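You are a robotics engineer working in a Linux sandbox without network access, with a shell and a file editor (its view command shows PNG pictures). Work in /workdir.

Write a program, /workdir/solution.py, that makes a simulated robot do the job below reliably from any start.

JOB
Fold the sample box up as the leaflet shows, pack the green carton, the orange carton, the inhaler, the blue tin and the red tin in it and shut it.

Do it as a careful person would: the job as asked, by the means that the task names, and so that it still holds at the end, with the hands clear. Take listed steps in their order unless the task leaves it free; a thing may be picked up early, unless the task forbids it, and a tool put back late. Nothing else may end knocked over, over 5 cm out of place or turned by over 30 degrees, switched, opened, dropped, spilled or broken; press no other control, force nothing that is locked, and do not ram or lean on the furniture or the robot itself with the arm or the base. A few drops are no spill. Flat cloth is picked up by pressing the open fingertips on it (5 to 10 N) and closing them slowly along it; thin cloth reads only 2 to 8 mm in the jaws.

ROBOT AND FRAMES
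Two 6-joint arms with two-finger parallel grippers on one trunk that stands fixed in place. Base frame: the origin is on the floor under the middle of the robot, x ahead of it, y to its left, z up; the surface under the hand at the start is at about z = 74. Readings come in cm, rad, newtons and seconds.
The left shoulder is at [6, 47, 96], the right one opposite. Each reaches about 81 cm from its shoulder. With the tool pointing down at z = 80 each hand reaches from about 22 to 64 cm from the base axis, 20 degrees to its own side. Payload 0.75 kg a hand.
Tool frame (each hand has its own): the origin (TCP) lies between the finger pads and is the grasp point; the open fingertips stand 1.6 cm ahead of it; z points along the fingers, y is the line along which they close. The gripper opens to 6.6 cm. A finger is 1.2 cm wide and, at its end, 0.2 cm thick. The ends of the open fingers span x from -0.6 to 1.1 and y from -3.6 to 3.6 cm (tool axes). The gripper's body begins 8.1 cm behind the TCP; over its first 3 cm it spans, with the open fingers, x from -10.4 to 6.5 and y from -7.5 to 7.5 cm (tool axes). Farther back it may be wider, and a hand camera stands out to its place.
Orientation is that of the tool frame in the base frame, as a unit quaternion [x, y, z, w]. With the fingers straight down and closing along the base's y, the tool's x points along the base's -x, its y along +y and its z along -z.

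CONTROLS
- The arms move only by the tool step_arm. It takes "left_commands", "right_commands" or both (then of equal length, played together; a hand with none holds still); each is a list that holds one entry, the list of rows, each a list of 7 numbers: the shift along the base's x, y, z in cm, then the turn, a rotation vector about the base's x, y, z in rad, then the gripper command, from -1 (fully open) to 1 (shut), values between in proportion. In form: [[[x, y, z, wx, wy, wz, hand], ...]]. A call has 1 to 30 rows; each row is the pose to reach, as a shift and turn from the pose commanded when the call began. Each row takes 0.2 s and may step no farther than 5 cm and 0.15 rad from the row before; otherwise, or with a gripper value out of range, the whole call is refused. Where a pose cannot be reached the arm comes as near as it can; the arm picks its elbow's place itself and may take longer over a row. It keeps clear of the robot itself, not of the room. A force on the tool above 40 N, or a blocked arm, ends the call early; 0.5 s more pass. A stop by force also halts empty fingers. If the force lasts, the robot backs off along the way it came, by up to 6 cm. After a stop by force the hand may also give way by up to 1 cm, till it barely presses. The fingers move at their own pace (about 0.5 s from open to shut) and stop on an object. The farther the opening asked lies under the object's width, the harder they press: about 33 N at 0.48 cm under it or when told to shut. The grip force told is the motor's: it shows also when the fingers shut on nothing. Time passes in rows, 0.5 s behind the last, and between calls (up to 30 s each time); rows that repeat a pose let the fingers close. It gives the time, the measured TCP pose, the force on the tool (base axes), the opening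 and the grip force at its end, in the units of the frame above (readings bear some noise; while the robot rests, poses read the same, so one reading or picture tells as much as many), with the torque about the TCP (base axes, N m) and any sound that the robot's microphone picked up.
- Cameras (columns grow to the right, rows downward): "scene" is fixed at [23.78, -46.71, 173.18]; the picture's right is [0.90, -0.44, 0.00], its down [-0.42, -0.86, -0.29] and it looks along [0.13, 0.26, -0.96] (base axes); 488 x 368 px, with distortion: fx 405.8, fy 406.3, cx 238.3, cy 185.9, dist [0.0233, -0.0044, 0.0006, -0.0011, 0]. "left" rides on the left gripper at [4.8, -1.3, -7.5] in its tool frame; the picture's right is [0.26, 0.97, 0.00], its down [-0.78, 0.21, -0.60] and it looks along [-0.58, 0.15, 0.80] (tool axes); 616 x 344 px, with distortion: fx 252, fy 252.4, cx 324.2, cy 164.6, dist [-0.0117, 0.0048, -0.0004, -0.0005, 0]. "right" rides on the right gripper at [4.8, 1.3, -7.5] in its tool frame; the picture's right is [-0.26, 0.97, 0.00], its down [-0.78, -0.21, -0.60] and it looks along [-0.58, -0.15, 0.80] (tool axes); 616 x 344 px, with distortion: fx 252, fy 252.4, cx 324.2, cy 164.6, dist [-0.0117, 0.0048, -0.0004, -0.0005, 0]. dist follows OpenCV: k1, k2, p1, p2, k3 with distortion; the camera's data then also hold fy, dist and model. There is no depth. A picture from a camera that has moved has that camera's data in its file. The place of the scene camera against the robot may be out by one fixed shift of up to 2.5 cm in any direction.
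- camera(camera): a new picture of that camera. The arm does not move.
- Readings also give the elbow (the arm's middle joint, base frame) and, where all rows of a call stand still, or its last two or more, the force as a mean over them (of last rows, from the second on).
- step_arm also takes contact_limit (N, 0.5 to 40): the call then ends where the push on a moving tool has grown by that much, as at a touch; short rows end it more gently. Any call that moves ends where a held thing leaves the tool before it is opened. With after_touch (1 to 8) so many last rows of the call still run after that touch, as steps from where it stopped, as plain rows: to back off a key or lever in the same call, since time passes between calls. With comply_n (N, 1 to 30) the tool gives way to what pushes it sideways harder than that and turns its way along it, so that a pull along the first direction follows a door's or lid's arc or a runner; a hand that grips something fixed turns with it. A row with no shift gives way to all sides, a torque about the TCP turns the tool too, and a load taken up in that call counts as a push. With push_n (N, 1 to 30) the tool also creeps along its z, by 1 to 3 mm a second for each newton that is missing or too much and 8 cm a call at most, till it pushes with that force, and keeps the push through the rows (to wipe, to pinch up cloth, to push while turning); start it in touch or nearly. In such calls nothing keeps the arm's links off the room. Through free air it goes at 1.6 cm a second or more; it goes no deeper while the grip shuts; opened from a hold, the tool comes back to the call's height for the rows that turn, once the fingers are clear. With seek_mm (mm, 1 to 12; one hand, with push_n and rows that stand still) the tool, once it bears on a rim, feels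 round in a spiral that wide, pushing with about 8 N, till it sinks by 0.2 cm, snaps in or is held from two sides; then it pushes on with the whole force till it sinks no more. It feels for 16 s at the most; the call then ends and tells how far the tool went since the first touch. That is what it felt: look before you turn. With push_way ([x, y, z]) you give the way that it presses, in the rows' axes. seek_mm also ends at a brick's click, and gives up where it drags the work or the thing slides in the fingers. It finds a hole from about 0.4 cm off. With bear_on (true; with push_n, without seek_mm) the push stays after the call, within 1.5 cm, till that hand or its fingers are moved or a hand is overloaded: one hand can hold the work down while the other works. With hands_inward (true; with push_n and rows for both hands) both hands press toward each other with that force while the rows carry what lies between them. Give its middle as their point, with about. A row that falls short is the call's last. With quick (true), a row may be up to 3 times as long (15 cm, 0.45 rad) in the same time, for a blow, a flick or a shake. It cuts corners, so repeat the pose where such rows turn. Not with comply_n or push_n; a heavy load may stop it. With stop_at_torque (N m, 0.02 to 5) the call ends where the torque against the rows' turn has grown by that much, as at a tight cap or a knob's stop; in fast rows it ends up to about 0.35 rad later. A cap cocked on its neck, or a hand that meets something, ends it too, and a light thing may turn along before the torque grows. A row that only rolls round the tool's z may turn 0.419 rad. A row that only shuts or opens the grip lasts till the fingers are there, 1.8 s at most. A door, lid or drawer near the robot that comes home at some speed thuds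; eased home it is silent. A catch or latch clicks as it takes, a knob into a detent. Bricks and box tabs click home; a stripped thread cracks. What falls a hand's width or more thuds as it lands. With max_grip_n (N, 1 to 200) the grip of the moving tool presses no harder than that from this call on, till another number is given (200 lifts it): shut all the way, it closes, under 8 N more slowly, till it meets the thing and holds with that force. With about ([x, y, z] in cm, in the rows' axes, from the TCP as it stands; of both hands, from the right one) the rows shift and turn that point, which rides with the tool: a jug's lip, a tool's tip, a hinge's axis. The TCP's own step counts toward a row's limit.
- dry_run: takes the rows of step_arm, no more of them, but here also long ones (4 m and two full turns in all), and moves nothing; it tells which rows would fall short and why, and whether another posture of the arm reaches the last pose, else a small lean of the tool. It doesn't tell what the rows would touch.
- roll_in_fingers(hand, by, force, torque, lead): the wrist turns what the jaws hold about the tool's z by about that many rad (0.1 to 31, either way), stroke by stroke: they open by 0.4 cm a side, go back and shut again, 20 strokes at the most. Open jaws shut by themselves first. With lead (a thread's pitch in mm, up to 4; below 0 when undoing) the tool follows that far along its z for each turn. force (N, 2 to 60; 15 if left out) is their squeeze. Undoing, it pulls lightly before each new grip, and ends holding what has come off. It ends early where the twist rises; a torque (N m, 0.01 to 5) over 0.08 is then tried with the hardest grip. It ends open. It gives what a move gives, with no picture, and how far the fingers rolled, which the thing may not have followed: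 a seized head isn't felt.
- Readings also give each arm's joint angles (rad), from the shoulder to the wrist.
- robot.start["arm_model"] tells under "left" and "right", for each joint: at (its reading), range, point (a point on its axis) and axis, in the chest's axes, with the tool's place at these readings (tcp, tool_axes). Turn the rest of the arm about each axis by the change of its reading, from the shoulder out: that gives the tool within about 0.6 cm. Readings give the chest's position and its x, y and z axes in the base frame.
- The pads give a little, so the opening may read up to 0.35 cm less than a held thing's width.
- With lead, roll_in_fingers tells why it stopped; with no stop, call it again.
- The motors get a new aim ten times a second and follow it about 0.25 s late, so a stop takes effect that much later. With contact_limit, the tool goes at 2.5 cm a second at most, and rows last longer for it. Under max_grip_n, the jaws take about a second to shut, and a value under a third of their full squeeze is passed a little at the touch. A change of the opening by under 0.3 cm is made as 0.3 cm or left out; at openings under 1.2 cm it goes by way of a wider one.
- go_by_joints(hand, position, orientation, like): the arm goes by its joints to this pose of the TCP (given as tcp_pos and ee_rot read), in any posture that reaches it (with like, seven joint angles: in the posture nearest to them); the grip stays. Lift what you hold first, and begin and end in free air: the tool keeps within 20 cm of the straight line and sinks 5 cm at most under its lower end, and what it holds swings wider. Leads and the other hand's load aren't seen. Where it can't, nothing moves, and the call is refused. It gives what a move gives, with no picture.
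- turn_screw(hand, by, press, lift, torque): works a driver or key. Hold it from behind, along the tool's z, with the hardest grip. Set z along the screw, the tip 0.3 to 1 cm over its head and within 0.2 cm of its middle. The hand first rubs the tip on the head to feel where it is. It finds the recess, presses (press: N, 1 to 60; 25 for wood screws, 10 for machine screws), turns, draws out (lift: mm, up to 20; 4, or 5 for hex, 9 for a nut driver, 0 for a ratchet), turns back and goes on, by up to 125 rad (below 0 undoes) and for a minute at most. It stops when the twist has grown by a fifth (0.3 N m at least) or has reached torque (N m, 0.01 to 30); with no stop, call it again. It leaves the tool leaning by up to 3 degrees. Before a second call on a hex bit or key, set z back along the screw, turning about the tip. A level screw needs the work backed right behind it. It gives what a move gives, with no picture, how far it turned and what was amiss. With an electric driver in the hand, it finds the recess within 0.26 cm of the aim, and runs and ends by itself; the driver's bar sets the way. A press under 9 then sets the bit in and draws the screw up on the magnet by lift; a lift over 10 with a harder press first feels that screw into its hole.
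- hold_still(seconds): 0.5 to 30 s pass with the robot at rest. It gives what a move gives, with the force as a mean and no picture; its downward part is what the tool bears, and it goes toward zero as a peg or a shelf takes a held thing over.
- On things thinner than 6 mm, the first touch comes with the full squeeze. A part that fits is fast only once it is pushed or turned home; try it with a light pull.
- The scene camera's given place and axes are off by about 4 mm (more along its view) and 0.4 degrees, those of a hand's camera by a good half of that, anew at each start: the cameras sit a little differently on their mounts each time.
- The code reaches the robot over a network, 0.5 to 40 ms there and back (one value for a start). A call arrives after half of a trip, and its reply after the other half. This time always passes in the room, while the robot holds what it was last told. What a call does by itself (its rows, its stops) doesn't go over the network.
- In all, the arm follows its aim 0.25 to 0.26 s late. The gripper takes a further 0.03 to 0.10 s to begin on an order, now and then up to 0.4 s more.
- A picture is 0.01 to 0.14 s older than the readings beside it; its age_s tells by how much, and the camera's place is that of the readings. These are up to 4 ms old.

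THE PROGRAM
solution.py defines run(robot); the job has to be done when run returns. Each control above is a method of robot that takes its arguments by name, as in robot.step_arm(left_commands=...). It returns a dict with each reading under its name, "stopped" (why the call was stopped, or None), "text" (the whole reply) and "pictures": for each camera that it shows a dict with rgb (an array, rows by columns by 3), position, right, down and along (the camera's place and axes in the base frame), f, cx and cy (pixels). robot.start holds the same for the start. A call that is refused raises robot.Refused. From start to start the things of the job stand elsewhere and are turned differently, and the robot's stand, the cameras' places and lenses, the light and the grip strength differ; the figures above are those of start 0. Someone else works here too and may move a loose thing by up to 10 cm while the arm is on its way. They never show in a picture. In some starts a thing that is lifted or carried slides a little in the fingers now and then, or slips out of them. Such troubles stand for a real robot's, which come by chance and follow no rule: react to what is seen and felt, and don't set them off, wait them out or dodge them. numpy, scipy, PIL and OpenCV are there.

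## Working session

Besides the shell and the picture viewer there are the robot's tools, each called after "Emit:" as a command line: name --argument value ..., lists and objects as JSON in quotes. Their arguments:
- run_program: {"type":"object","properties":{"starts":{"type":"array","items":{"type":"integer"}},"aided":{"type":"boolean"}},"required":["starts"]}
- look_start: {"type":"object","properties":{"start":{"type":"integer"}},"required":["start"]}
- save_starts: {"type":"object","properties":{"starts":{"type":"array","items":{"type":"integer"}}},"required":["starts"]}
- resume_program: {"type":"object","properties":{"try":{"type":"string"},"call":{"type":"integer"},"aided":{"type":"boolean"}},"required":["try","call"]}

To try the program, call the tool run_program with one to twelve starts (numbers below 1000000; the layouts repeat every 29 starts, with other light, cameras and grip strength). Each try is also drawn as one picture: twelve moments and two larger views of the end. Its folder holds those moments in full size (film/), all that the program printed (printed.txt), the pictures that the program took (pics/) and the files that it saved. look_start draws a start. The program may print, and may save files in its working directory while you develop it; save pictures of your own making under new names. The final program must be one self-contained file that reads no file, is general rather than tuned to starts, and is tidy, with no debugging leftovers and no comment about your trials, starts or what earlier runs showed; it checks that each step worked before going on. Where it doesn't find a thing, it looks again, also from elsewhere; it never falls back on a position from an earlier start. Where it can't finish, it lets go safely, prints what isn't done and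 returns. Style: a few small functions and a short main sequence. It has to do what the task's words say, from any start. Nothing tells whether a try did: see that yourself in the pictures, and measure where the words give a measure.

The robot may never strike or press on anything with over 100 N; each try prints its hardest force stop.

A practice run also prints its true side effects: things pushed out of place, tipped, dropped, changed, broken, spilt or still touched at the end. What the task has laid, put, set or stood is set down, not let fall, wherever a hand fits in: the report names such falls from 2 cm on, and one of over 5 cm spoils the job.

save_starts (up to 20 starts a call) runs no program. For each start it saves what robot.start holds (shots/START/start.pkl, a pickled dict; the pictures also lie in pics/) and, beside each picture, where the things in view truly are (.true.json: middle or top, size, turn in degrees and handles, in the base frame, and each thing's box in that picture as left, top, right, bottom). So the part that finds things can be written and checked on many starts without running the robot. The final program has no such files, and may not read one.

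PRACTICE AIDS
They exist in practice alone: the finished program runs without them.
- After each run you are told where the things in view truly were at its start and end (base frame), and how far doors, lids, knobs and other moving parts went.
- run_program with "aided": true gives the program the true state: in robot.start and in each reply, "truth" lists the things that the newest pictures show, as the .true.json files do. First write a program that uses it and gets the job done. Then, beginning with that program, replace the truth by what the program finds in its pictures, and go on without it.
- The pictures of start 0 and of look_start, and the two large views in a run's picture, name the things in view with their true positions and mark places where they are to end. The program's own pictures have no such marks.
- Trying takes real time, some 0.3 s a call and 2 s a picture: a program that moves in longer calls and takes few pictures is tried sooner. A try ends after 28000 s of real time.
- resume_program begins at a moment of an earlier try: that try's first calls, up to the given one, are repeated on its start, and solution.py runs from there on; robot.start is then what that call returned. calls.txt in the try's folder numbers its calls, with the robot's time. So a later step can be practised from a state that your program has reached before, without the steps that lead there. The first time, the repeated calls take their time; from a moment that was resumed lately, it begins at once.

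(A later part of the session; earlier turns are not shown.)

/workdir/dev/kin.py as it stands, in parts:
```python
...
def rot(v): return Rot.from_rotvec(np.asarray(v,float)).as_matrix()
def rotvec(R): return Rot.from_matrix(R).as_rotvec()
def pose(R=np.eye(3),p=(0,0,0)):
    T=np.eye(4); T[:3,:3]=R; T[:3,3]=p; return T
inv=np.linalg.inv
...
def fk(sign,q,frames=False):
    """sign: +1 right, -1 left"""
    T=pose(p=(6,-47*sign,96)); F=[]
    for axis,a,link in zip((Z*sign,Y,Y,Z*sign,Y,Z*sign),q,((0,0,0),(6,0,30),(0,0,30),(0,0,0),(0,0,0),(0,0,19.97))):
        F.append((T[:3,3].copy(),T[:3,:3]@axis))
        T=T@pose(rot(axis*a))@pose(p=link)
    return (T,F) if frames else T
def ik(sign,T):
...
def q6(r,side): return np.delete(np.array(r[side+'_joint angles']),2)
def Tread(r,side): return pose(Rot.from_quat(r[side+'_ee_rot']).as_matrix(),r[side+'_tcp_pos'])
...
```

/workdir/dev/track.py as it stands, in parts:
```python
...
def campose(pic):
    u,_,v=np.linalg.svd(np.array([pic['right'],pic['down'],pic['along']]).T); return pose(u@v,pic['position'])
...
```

```bash
cd /workdir/dev; cat > t5.py <<'E'
from kin import *
import pickle,glob
np.set_printoptions(precision=2,suppress=True,linewidth=200)
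LOG=pickle.load(open(sorted(glob.glob('../runs/*/LOG.pkl'))[-1],'rb'))
pq=pc=0
for _,side,cmd,r in LOG[:44]:
    sg=1 if side=='right' else -1; q=ik(sg,Tread(r,side)); qc=ik(sg,cmd)
    print('dc',np.degrees(qc-pc),'e',np.degrees(qc-q),'dp',cmd[:3,3]-r[side+'_tcp_pos'],'F',np.array(r[side+'_wrist_force'])); pq,pc=q,qc
E
python3 t5.py
```

```text
dc [ 33.18  -4.28 118.68   0.    65.6   33.18] e [-0.24 -0.22  0.79 -0.2  -1.27 -0.27] dp [ 0.11 -0.16 -0.26] F [6.9 3.9 0.3]
dc [-13.49  24.12 -11.76   7.67   7.15  15.59] e [-0.45  1.3  -0.91  0.28  0.29 -0.05] dp [ 0.32 -0.06 -0.43] F [-7.3 -1.5 -0.6]
dc [0. 0. 0. 0. 0. 0.] e [-0.41  1.1  -0.55  0.07 -0.13 -0.17] dp [ 0.28 -0.13 -0.48] F [-6.8 -1.7  0.8]
dc [ 0.12 -0.1   0.07  0.04  0.02  0.1 ] e [-0.3   0.98 -0.45  0.11 -0.12 -0.07] dp [ 0.2  -0.07 -0.44] F [-6.3 -2.9  0. ]
dc [ 0.12 -0.1   0.07  0.04  0.02  0.1 ] e [-0.17  0.87 -0.35  0.15 -0.13  0.03] dp [ 0.13 -0.   -0.41] F [-4.6 -2.2  0.9]
dc [ 0.12 -0.1   0.07  0.04  0.02  0.11] e [-0.06  0.81 -0.32  0.14 -0.1  -0.11] dp [ 0.09  0.04 -0.37] F [-0.8 -0.5  0.6]
dc [ 0.12 -0.1   0.07  0.04  0.02  0.11] e [ 0.06  0.71 -0.25  0.19 -0.08 -0.  ] dp [ 0.03  0.11 -0.33] F [-0.9 -0.1  0.5]
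dc [-0.37 -0.73  0.3  -0.15  0.47 -0.24] e [-0.21 -0.05 -0.02 -0.1   0.   -0.14] dp [ 0.08 -0.14  0.03] F [ 6.1  2.9 -3.7]
dc [-0.37 -0.73  0.28 -0.15  0.48 -0.25] e [-0.17 -0.19  0.07 -0.17 -0.02 -0.17] dp [ 0.05 -0.14  0.08] F [ 8.   3.1 -3.6]
dc [-0.37 -0.72  0.27 -0.15  0.49 -0.25] e [-0.19 -0.19  0.02 -0.17  0.03 -0.18] dp [ 0.07 -0.15  0.1 ] F [ 8.   3.2 -4.3]
dc [-0.38 -0.72  0.25 -0.15  0.5  -0.26] e [-0.34 -0.29 -0.13 -0.23  0.29 -0.28] dp [ 0.13 -0.24  0.23] F [ 7.4  2.6 -3.9]
dc [ 0.83 -0.52  0.29 -1.45 -0.49  1.83] e [-0.04 -0.3   0.13 -0.18 -0.32  0.1 ] dp [ 0.1  -0.06  0.09] F [ 8.   2.7 -2.3]
dc [ 0.85 -0.48  0.28 -1.48 -0.44  1.86] e [ 0.06 -0.03 -0.03 -0.24 -0.33  0.19] dp [ 0.14  0.   -0.01] F [ 7.5  1.9 -2.6]
dc [ 0.86 -0.45  0.27 -1.51 -0.39  1.88] e [ 0.   -0.34  0.3  -0.25 -0.73  0.28] dp [ 0.13 -0.04  0.01] F [ 8.3  4.2 -1.2]
dc [ 0.87 -0.41  0.26 -1.53 -0.34  1.91] e [ 0.05 -0.05 -0.08  0.03 -0.1   0.16] dp [0.07 0.07 0.04] F [ 9.   3.7 -2. ]
dc [ 11.01 -19.95  29.67 -27.43 -31.51 -46.62] e [ 0.42  0.42  0.49 -2.06 -1.2   1.91] dp [ 0.2   0.01 -0.25] F [ 5.7  4.2 -2.1]
dc [ 0.  0.  0.  0.  0. -0.] e [ 0.41  0.51  0.35 -1.96 -1.04  1.91] dp [ 0.22  0.02 -0.24] F [ 6.1  2.3 -1.3]
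dc [ 0.51  0.04 -0.24  0.08  0.34  0.36] e [ 0.57  0.57  0.12 -1.96 -0.62  2.34] dp [ 0.23  0.06 -0.17] F [ 3.5  0.8 -2.9]
dc [ 0.5   0.04 -0.24  0.08  0.34  0.36] e [ 0.6   0.64  0.02 -2.03 -0.89  2.71] dp [ 0.34  0.17 -0.16] F [ 0.  -1.3 -5.1]
dc [ 0.5   0.05 -0.25  0.08  0.34  0.35] e [ 0.42  0.7  -0.17 -1.74 -0.76  2.38] dp [ 0.4   0.16 -0.13] F [-0.9 -1.7 -4.2]
dc [ 0.49  0.05 -0.25  0.08  0.34  0.35] e [ 0.64  0.71 -0.03 -1.94 -0.79  2.66] dp [ 0.32  0.18 -0.18] F [-1.3 -1.9 -3.1]
dc [-0.87  0.02  0.61 -0.28 -0.85 -0.43] e [ 0.25  0.81  0.53 -2.05 -1.12  2.14] dp [ 0.15 -0.14 -0.45] F [3.1 3.4 1.3]
dc [-0.88  0.04  0.6  -0.29 -0.85 -0.43] e [ 0.11  0.78  0.64 -2.04 -1.16  1.92] dp [ 0.1  -0.23 -0.49] F [3.2 2.8 1.3]
dc [-0.9   0.06  0.58 -0.3  -0.86 -0.44] e [ 0.32  0.85  0.63 -2.13 -1.15  2.23] dp [ 0.06 -0.14 -0.51] F [2.8 2.2 0.9]
dc [-0.91  0.08  0.57 -0.31 -0.87 -0.44] e [ 0.18  0.88  0.55 -2.15 -1.14  2.11] dp [ 0.12 -0.18 -0.48] F [2.4 3.6 1.6]
dc [-0.12 -0.47  0.43 -0.36 -0.55 -0.11] e [ 0.28  0.56  0.62 -2.37 -1.28  2.49] dp [ 0.17 -0.12 -0.35] F [ 5.5  4.6 -0.5]
dc [-0.12 -0.47  0.43 -0.36 -0.55 -0.12] e [ 0.76  0.52  0.59 -2.75 -1.07  3.14] dp [ 0.12  0.01 -0.29] F [ 5.5  3.3 -2. ]
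dc [-0.13 -0.47  0.43 -0.36 -0.55 -0.12] e [ 0.6   0.56  0.46 -2.33 -1.13  2.61] dp [ 0.17  0.07 -0.27] F [ 6.2  3.8 -1.9]
dc [-0.13 -0.47  0.43 -0.36 -0.55 -0.12] e [ 0.45  0.53  0.69 -2.57 -1.27  2.87] dp [ 0.12 -0.07 -0.34] F [ 4.3  3.  -1.1]
dc [ 19.96  22.16 -27.63  -1.89  15.75  29.31] e [ 0.4   1.18 -1.01 -0.95  0.78  1.76] dp [ 0.25  0.23 -0.22] F [-3.8 -5.4  1.2]
dc [ 0.  0. -0.  0.  0. -0.] e [ 0.35  1.05 -0.84 -0.86  0.64  1.72] dp [ 0.21  0.19 -0.22] F [-3.9 -5.5  0.4]
dc [ 0.26  0.24 -0.44  0.    0.97  0.16] e [ 0.29  1.1  -0.89 -0.71  0.57  1.35] dp [ 0.23  0.21 -0.24] F [-4.1 -6.   1. ]
dc [ 0.25  0.24 -0.44  0.    0.96  0.16] e [ 0.31  1.04 -0.79 -0.69  0.38  0.96] dp [ 0.2   0.24 -0.26] F [-4.1 -5.4  0.8]
dc [ 0.25  0.25 -0.44  0.01  0.96  0.15] e [ 0.44  1.05 -0.78 -0.75  0.54  1.27] dp [ 0.14  0.25 -0.25] F [-3.3 -6.2  0.9]
dc [ 0.24  0.25 -0.44  0.01  0.95  0.15] e [ 0.38  1.05 -0.62 -0.72  0.31  1.33] dp [ 0.12  0.21 -0.33] F [-2.8 -6.4  0.2]
dc [ 0.12  0.85 -0.26 -0.17 -0.46  0.45] e [ 0.46  1.06 -0.7  -0.91 -0.19  1.36] dp [ 0.23  0.43 -0.32] F [-3.7 -5.4  1.2]
dc [ 0.12  0.85 -0.27 -0.17 -0.45  0.44] e [ 0.46  1.12 -0.83 -0.89 -0.12  1.33] dp [ 0.25  0.46 -0.31] F [-3.4 -4.5  0.9]
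dc [ 0.11  0.85 -0.29 -0.17 -0.44  0.44] e [ 0.32  1.11 -0.7  -1.07 -0.33  1.37] dp [ 0.33  0.38 -0.35] F [-3.1 -4.7  2. ]
dc [ 0.11  0.86 -0.31 -0.17 -0.43  0.43] e [ 0.38  1.15 -0.86 -1.03 -0.19  1.36] dp [ 0.33  0.45 -0.32] F [-3.9 -3.8  2.1]
dc [ 0.12  0.42 -0.95 -0.15  1.34 -0.05] e [ 0.47  1.28 -1.04 -0.98  0.61  1.13] dp [ 0.24  0.31 -0.29] F [-4.2 -5.6  1.6]
dc [ 0.12  0.43 -0.96 -0.16  1.33 -0.06] e [ 0.39  1.19 -0.89 -0.8   0.28  1.06] dp [ 0.21  0.32 -0.34] F [-3.6 -5.4  0.4]
dc [ 0.11  0.44 -0.96 -0.16  1.33 -0.06] e [ 0.48  1.33 -0.94 -0.94  0.59  1.11] dp [ 0.18  0.27 -0.37] F [-3.8 -6.5  0.6]
dc [ 0.11  0.45 -0.97 -0.17  1.32 -0.07] e [ 0.35  1.12 -0.71 -0.75  0.15  1.15] dp [ 0.18  0.27 -0.37] F [-4.7 -6.5  0.6]
dc [-31.55 -10.71   6.63  24.96  10.23  11.19] e [-0.22 -0.04  0.17  0.08 -0.18  0.26] dp [-0.02 -0.1  -0.06] F [ 7.8  3.1 -2.9]
```

```bash
cd /workdir/dev; cat > t5.py <<'E'
from kin import *
import pickle,glob
from scipy.optimize import least_squares
np.set_printoptions(precision=2,suppress=True,linewidth=200)
LOG=pickle.load(open('../runs/008_start3/LOG.pkl','rb'))
def gtorque(sg,q):
    T,F=fk(sg,q,True); w=F[3][0]
    ms=[(1,0.8,(F[1][0]+F[2][0])/2),(2,0.32,F[2][0]*2/3+w/3),(3,0.41,F[2][0]*0.17+w*0.83),(4,0.12,w+T[:3,2]*4),(5,0.6,w+T[:3,2]*9-T[:3,0]*1.5)]
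    return np.array([sum(np.cross(c-F[j][0],-Z*9.81*m)@F[j][1] for k,m,c in ms if k>=j)/100 for j in range(6)])
d2=np.pi/180
for S,sg in (('right',1),('left',-1)):
    E=[e for e in LOG if e[1]==S]; Q=[];TAU=[];GG=[]
    for _,side,cmd,r in E:
        q=ik(sg,Tread(r,side)); T,F=fk(sg,q,True); f=np.array(r[side+'_wrist_force']); m=np.array(r[side+'_moment'])
        Q.append(q); TAU.append([a@(np.cross(T[:3,3]-p,f)/100+m) for p,a in F]); GG.append(gtorque(sg,q))
    Q,TAU,GG=map(np.array,(Q,TAU,GG))
    def err(x): return (np.array([ik(sg,pose(rot(x[:3]*d2)@e[2][:3,:3],e[2][:3,3]+x[3:6])) for e in E])-Q)/d2
    o=least_squares(lambda x:np.r_[(err(x)-x[6:12]*TAU-x[12:18]*GG).ravel(),x[:6]*0.3,x[12:]*0.1],np.zeros(18)); x=o.x
    print(S,'off',x[:6],'deg/Nm',x[6:12],'grav',x[12:],'rms',(err(x)-x[6:12]*TAU-x[12:18]*GG).std(0),'e rms',err(x).std(0),'tau max',np.abs(TAU).max(0))
    e=err(x)
    if sg==1:
        for i in range(1,100,3): print(np.degrees(Q[i]-Q[i-1]),e[i],TAU[i],GG[i,1:3])
E
python3 t5.py
```

```text
right off [-0.28  1.71  0.06 -0.98 -0.32 -0.24] deg/Nm [-0.74 -0.42 -0.21  0.55  0.03  0.09] grav [ 0.    0.07  0.35  2.61  0.35 -1.87] rms [0.4  0.51 0.22 0.49 0.4  0.6 ] e rms [0.48 0.53 0.44 0.57 0.4  0.61] tau max [1.04 1.7  3.18 0.52 2.15 0.12]
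[-13.28  22.6  -10.06   7.19   5.59  15.37] [-0.54  1.11  0.5   0.51  0.82 -0.3 ] [ 0.6   0.7   2.57  0.02  1.13 -0.06] [5.4  2.63]
[-0.    0.   -0.03 -0.    0.03 -0.  ] [-0.26  0.68  1.06  0.39  0.4  -0.23] [ 0.02 -0.04  1.44 -0.24  0.77 -0.05] [5.42 2.64]
[-0.1   0.02  0.06  0.14  0.39 -0.11] [-0.31 -0.25  1.4   0.13  0.54 -0.39] [-0.04  0.31 -2.03  0.15 -1.75  0.06] [5.41 2.63]
[-0.23 -0.62  0.4  -0.09  0.24 -0.16] [-0.45 -0.52  1.3  -0.04  0.84 -0.53] [-0.29  0.31 -2.37  0.14 -1.99  0.06] [5.28 2.66]
[ 0.92 -0.14 -0.06 -1.5   0.01  1.79] [-0.08 -0.61  1.7   0.05 -0.16 -0.03] [ 0.2  -0.14 -2.84  0.26 -1.57 -0.  ] [5.2 2.7]
[ 0.01 -0.09  0.14 -0.09 -0.16  0.  ] [ 0.48 -0.14  1.36 -0.39 -0.14  0.48] [-0.15  0.02 -1.96 -0.27 -0.86  0.06] [3.2  2.67]
[ 0.68 -0.01 -0.05 -0.21  0.2   0.68] [ 0.52  0.05  0.84 -0.16  0.13  0.99] [-0.2   1.06  1.46  0.06  0.13 -0.06] [3.2  2.68]
[-0.74  0.07  0.49 -0.3  -0.81 -0.21] [ 0.19  0.14  1.65 -0.44 -0.27  0.47] [ 0.25 -0.52 -1.77 -0.04 -0.61  0.08] [3.21 2.68]
[-0.21 -0.16  0.36 -0.14 -0.41 -0.49] [ 0.32 -0.09  1.63 -0.72 -0.37  0.93] [ 0.54 -0.32 -2.5  -0.03 -1.16  0.07] [3.14 2.62]
[ 0.02 -0.44  0.2  -0.11 -0.41 -0.38] [ 0.49 -0.18  1.68 -0.8  -0.32  1.19] [ 0.28  0.05 -1.56 -0.09 -0.71  0.02] [3.03 2.65]
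[ 0.32  0.19 -0.39 -0.14  1.04  0.54] [0.59 0.51 0.23 0.96 0.94 0.29] [-0.75  0.12  2.24  0.32  1.16  0.06] [5.16 2.74]
[ 0.31  0.26 -0.61 -0.02  1.19  0.09] [0.69 0.47 0.52 0.89 0.65 0.33] [-1.04  0.41  2.28 -0.01  1.16 -0.09] [5.24 2.75]
[ 0.25  0.87 -0.42  0.01 -0.23  0.39] [ 0.64  0.55  0.44  0.57 -0.04  0.34] [-0.76  0.13  1.93  0.2   1.42  0.01] [5.37 2.67]
[ 0.2   0.52 -1.11 -0.34  1.66  0.02] [0.71 0.64 0.28 0.8  0.54 0.07] [-0.67  0.37  2.14  0.32  1.04  0.03] [5.52 2.68]
[-30.99  -9.55   5.74  24.12  10.56  12.08] [-0.31 -0.33  1.52  0.43  0.41 -0.17] [ 0.23 -0.02 -2.73 -0.1  -2.01 -0.  ] [4.8  2.71]
[-0.27 -0.11  0.03  0.59 -0.03 -0.79] [-0.32 -0.32  1.6   0.35  0.29 -0.27] [ 0.15  0.62 -1.53 -0.08 -1.5  -0.03] [4.77 2.72]
[ 0.01 -0.18  0.62 -0.05 -0.71  0.05] [ 0.   -0.3   1.68  0.05 -0.33 -0.14] [ 0.44  0.27 -2.42  0.11 -1.49 -0.04] [4.71 2.72]
[ 0.34 -0.13  0.64 -0.29 -0.95  0.63] [ 0.04 -0.16  1.44  0.18 -0.14 -0.01] [ 0.19  0.05 -2.62  0.01 -1.49 -0.  ] [4.61 2.69]
[-0.29 -0.32  0.18  1.1  -0.21 -0.51] [-0.33  0.2   1.23  0.3   0.13 -0.21] [ 0.19 -0.04 -2.52 -0.06 -1.38 -0.02] [4.57 2.7 ]
[-0.08 -0.05  0.2   0.53 -0.26 -0.33] [-0.67  0.54  1.16  0.16  0.54 -0.79] [-0.14 -0.14 -1.98  0.18 -0.76 -0.07] [2.08 2.78]
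[-0.07  0.01 -0.01  0.02  0.03 -0.08] [-0.65  1.13  0.56 -0.07  0.77 -0.54] [ 0.28 -0.19  0.21 -0.01  0.4  -0.04] [2.08 2.77]
[-0.21  0.26 -0.09 -0.01  0.06 -0.21] [-0.69  1.04  0.53  0.01  0.64 -0.65] [ 0.53  0.37  2.26 -0.33  1.28 -0.09] [2.12 2.75]
[-1.62  0.81 -0.09  1.62 -0.05 -3.29] [-0.62  1.16  0.66 -0.15  0.58 -0.46] [ 0.15 -0.33  0.   -0.04  0.37 -0.07] [2.18 2.7 ]
[-1.47  1.04 -0.04  0.79  0.07 -2.06] [-0.66  0.94  0.8  -0.4   0.61 -0.5 ] [ 0.29 -0.16  0.67 -0.09  0.53 -0.03] [2.32 2.58]
[ 0.5  -0.    0.    0.5   0.   -0.37] [ 0.63  0.21  1.35 -0.68 -0.66  0.9 ] [-0.07 -0.31 -0.24 -0.12  0.06 -0.08] [4.47 2.5 ]
[ 0.76 -0.37  0.39  0.65 -0.65  0.53] [ 0.51 -0.17  1.3  -0.25 -0.33  0.38] [-0.42  0.26 -1.95 -0.02 -1.11 -0.05] [4.4  2.47]
[ 0.02  0.5  -0.04  0.18 -0.42 -0.33] [ 0.53  0.87  0.91 -0.49 -0.21  0.63] [-0.02 -0.54 -0.09 -0.06  0.37 -0.04] [4.43 2.46]
[ 0.34  0.3  -0.07 -0.02 -0.41  0.13] [ 0.63  0.75  0.71 -0.37 -0.26  0.82] [ 0.05 -0.43  0.84 -0.2   0.85 -0.08] [4.48 2.4 ]
[ -5.35 -12.43  -0.07 -24.33   5.68  60.  ] [-0.16 -0.71  0.79 -0.17  0.82  0.24] [ 0.26  1.7   1.15  0.18 -0.23  0.  ] [3.89 2.93]
[-0.38  0.04 -0.05 -0.06  0.05 -0.46] [-0.24 -0.49  0.98  0.04  0.44 -0.2 ] [ 0.43  1.17 -0.03  0.18 -0.54  0.01] [3.89 2.94]
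[ 0.02 -0.01 -0.    0.28 -0.09 -0.15] [-0.14 -0.24  1.08  0.6   0.76 -0.69] [ 0.1   0.61 -0.   -0.   -0.39 -0.04] [3.89 2.94]
[-0.1  -0.02  0.03  0.88  0.23 -1.23] [-0.24  0.17  1.04  0.18  0.84 -0.19] [ 0.06 -0.1  -1.31 -0.04 -0.93 -0.02] [3.88 2.93]
[ 0.35 -0.27  0.04 -1.08 -0.02  1.03] [-0.02 -0.23  1.2   0.07  0.53 -0.21] [-0.03 -0.09 -2.26  0.06 -1.2   0.05] [3.86 2.94]
left off [-0.25 -0.85 -0.12  0.22 -0.14  0.51] deg/Nm [-0.1  -0.21 -0.18 -0.62  0.    1.26] grav [ -0.    -0.02  -0.33  -1.78   0.12 -18.75] rms [0.3  0.47 0.21 0.44 0.39 0.45] e rms [0.31 0.49 0.42 0.5  0.39 0.6 ] tau max [1.11 1.83 3.13 0.44 2.25 0.12]
```

```bash
cd /workdir/dev; cat > t6.py <<'E'
from track import *
import pickle
np.set_printoptions(precision=4,suppress=True,linewidth=160)
D=pickle.load(open('D2.pkl','rb'))
for run in ('007_start3','007_start32','007_start10'):
  for side,sg in (('right',1),('left',-1)):
    A=[];B=[]
    for d in D:
        if d[0]==run and d[1]==side:
            M=inv(Tread(d[3],side))@campose(d[4]); A.append(np.r_[M[:3,3],rotvec(M[:3,:3])])
            M=inv(fk(sg,q6(d[3],side)))@campose(d[4]); B.append(np.r_[M[:3,3],rotvec(M[:3,:3])])
    print(run,side,np.mean(A,0),np.std(A,0),np.std(B,0))
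E
python3 t6.py
```

```text
007_start3 right [ 4.8082  1.1853 -7.4582 -0.449  -0.5833  1.759 ] [0.0544 0.0499 0.0359 0.001  0.0011 0.0011] [0.0684 0.0601 0.0462 0.0016 0.0012 0.0011]
007_start3 left [ 4.7257 -1.2172 -7.5742 -0.5449 -0.4195  1.2645] [0.0613 0.075  0.0395 0.0013 0.0015 0.0006] [0.0794 0.0735 0.0475 0.001  0.0013 0.0008]
007_start32 right [ 4.7799  1.1925 -7.4687 -0.4484 -0.5818  1.7591] [0.0483 0.0336 0.0324 0.0012 0.0009 0.0009] [0.0577 0.0411 0.0354 0.0011 0.0009 0.0009]
007_start32 left [ 4.7462 -1.2226 -7.5572 -0.5443 -0.418   1.2641] [0.0432 0.045  0.0283 0.0009 0.0008 0.0007] [0.0572 0.0526 0.0311 0.0008 0.001  0.001 ]
007_start10 right [ 4.8197  1.3022 -7.4606 -0.447  -0.5814  1.759 ] [0.0429 0.0415 0.0252 0.0009 0.0012 0.0012] [0.034  0.0565 0.0418 0.001  0.0014 0.0015]
007_start10 left [ 4.7421 -1.3202 -7.5158 -0.543  -0.4182  1.2635] [0.0814 0.0532 0.0417 0.0014 0.0012 0.0012] [0.0735 0.0423 0.0396 0.0009 0.0013 0.0014]
```

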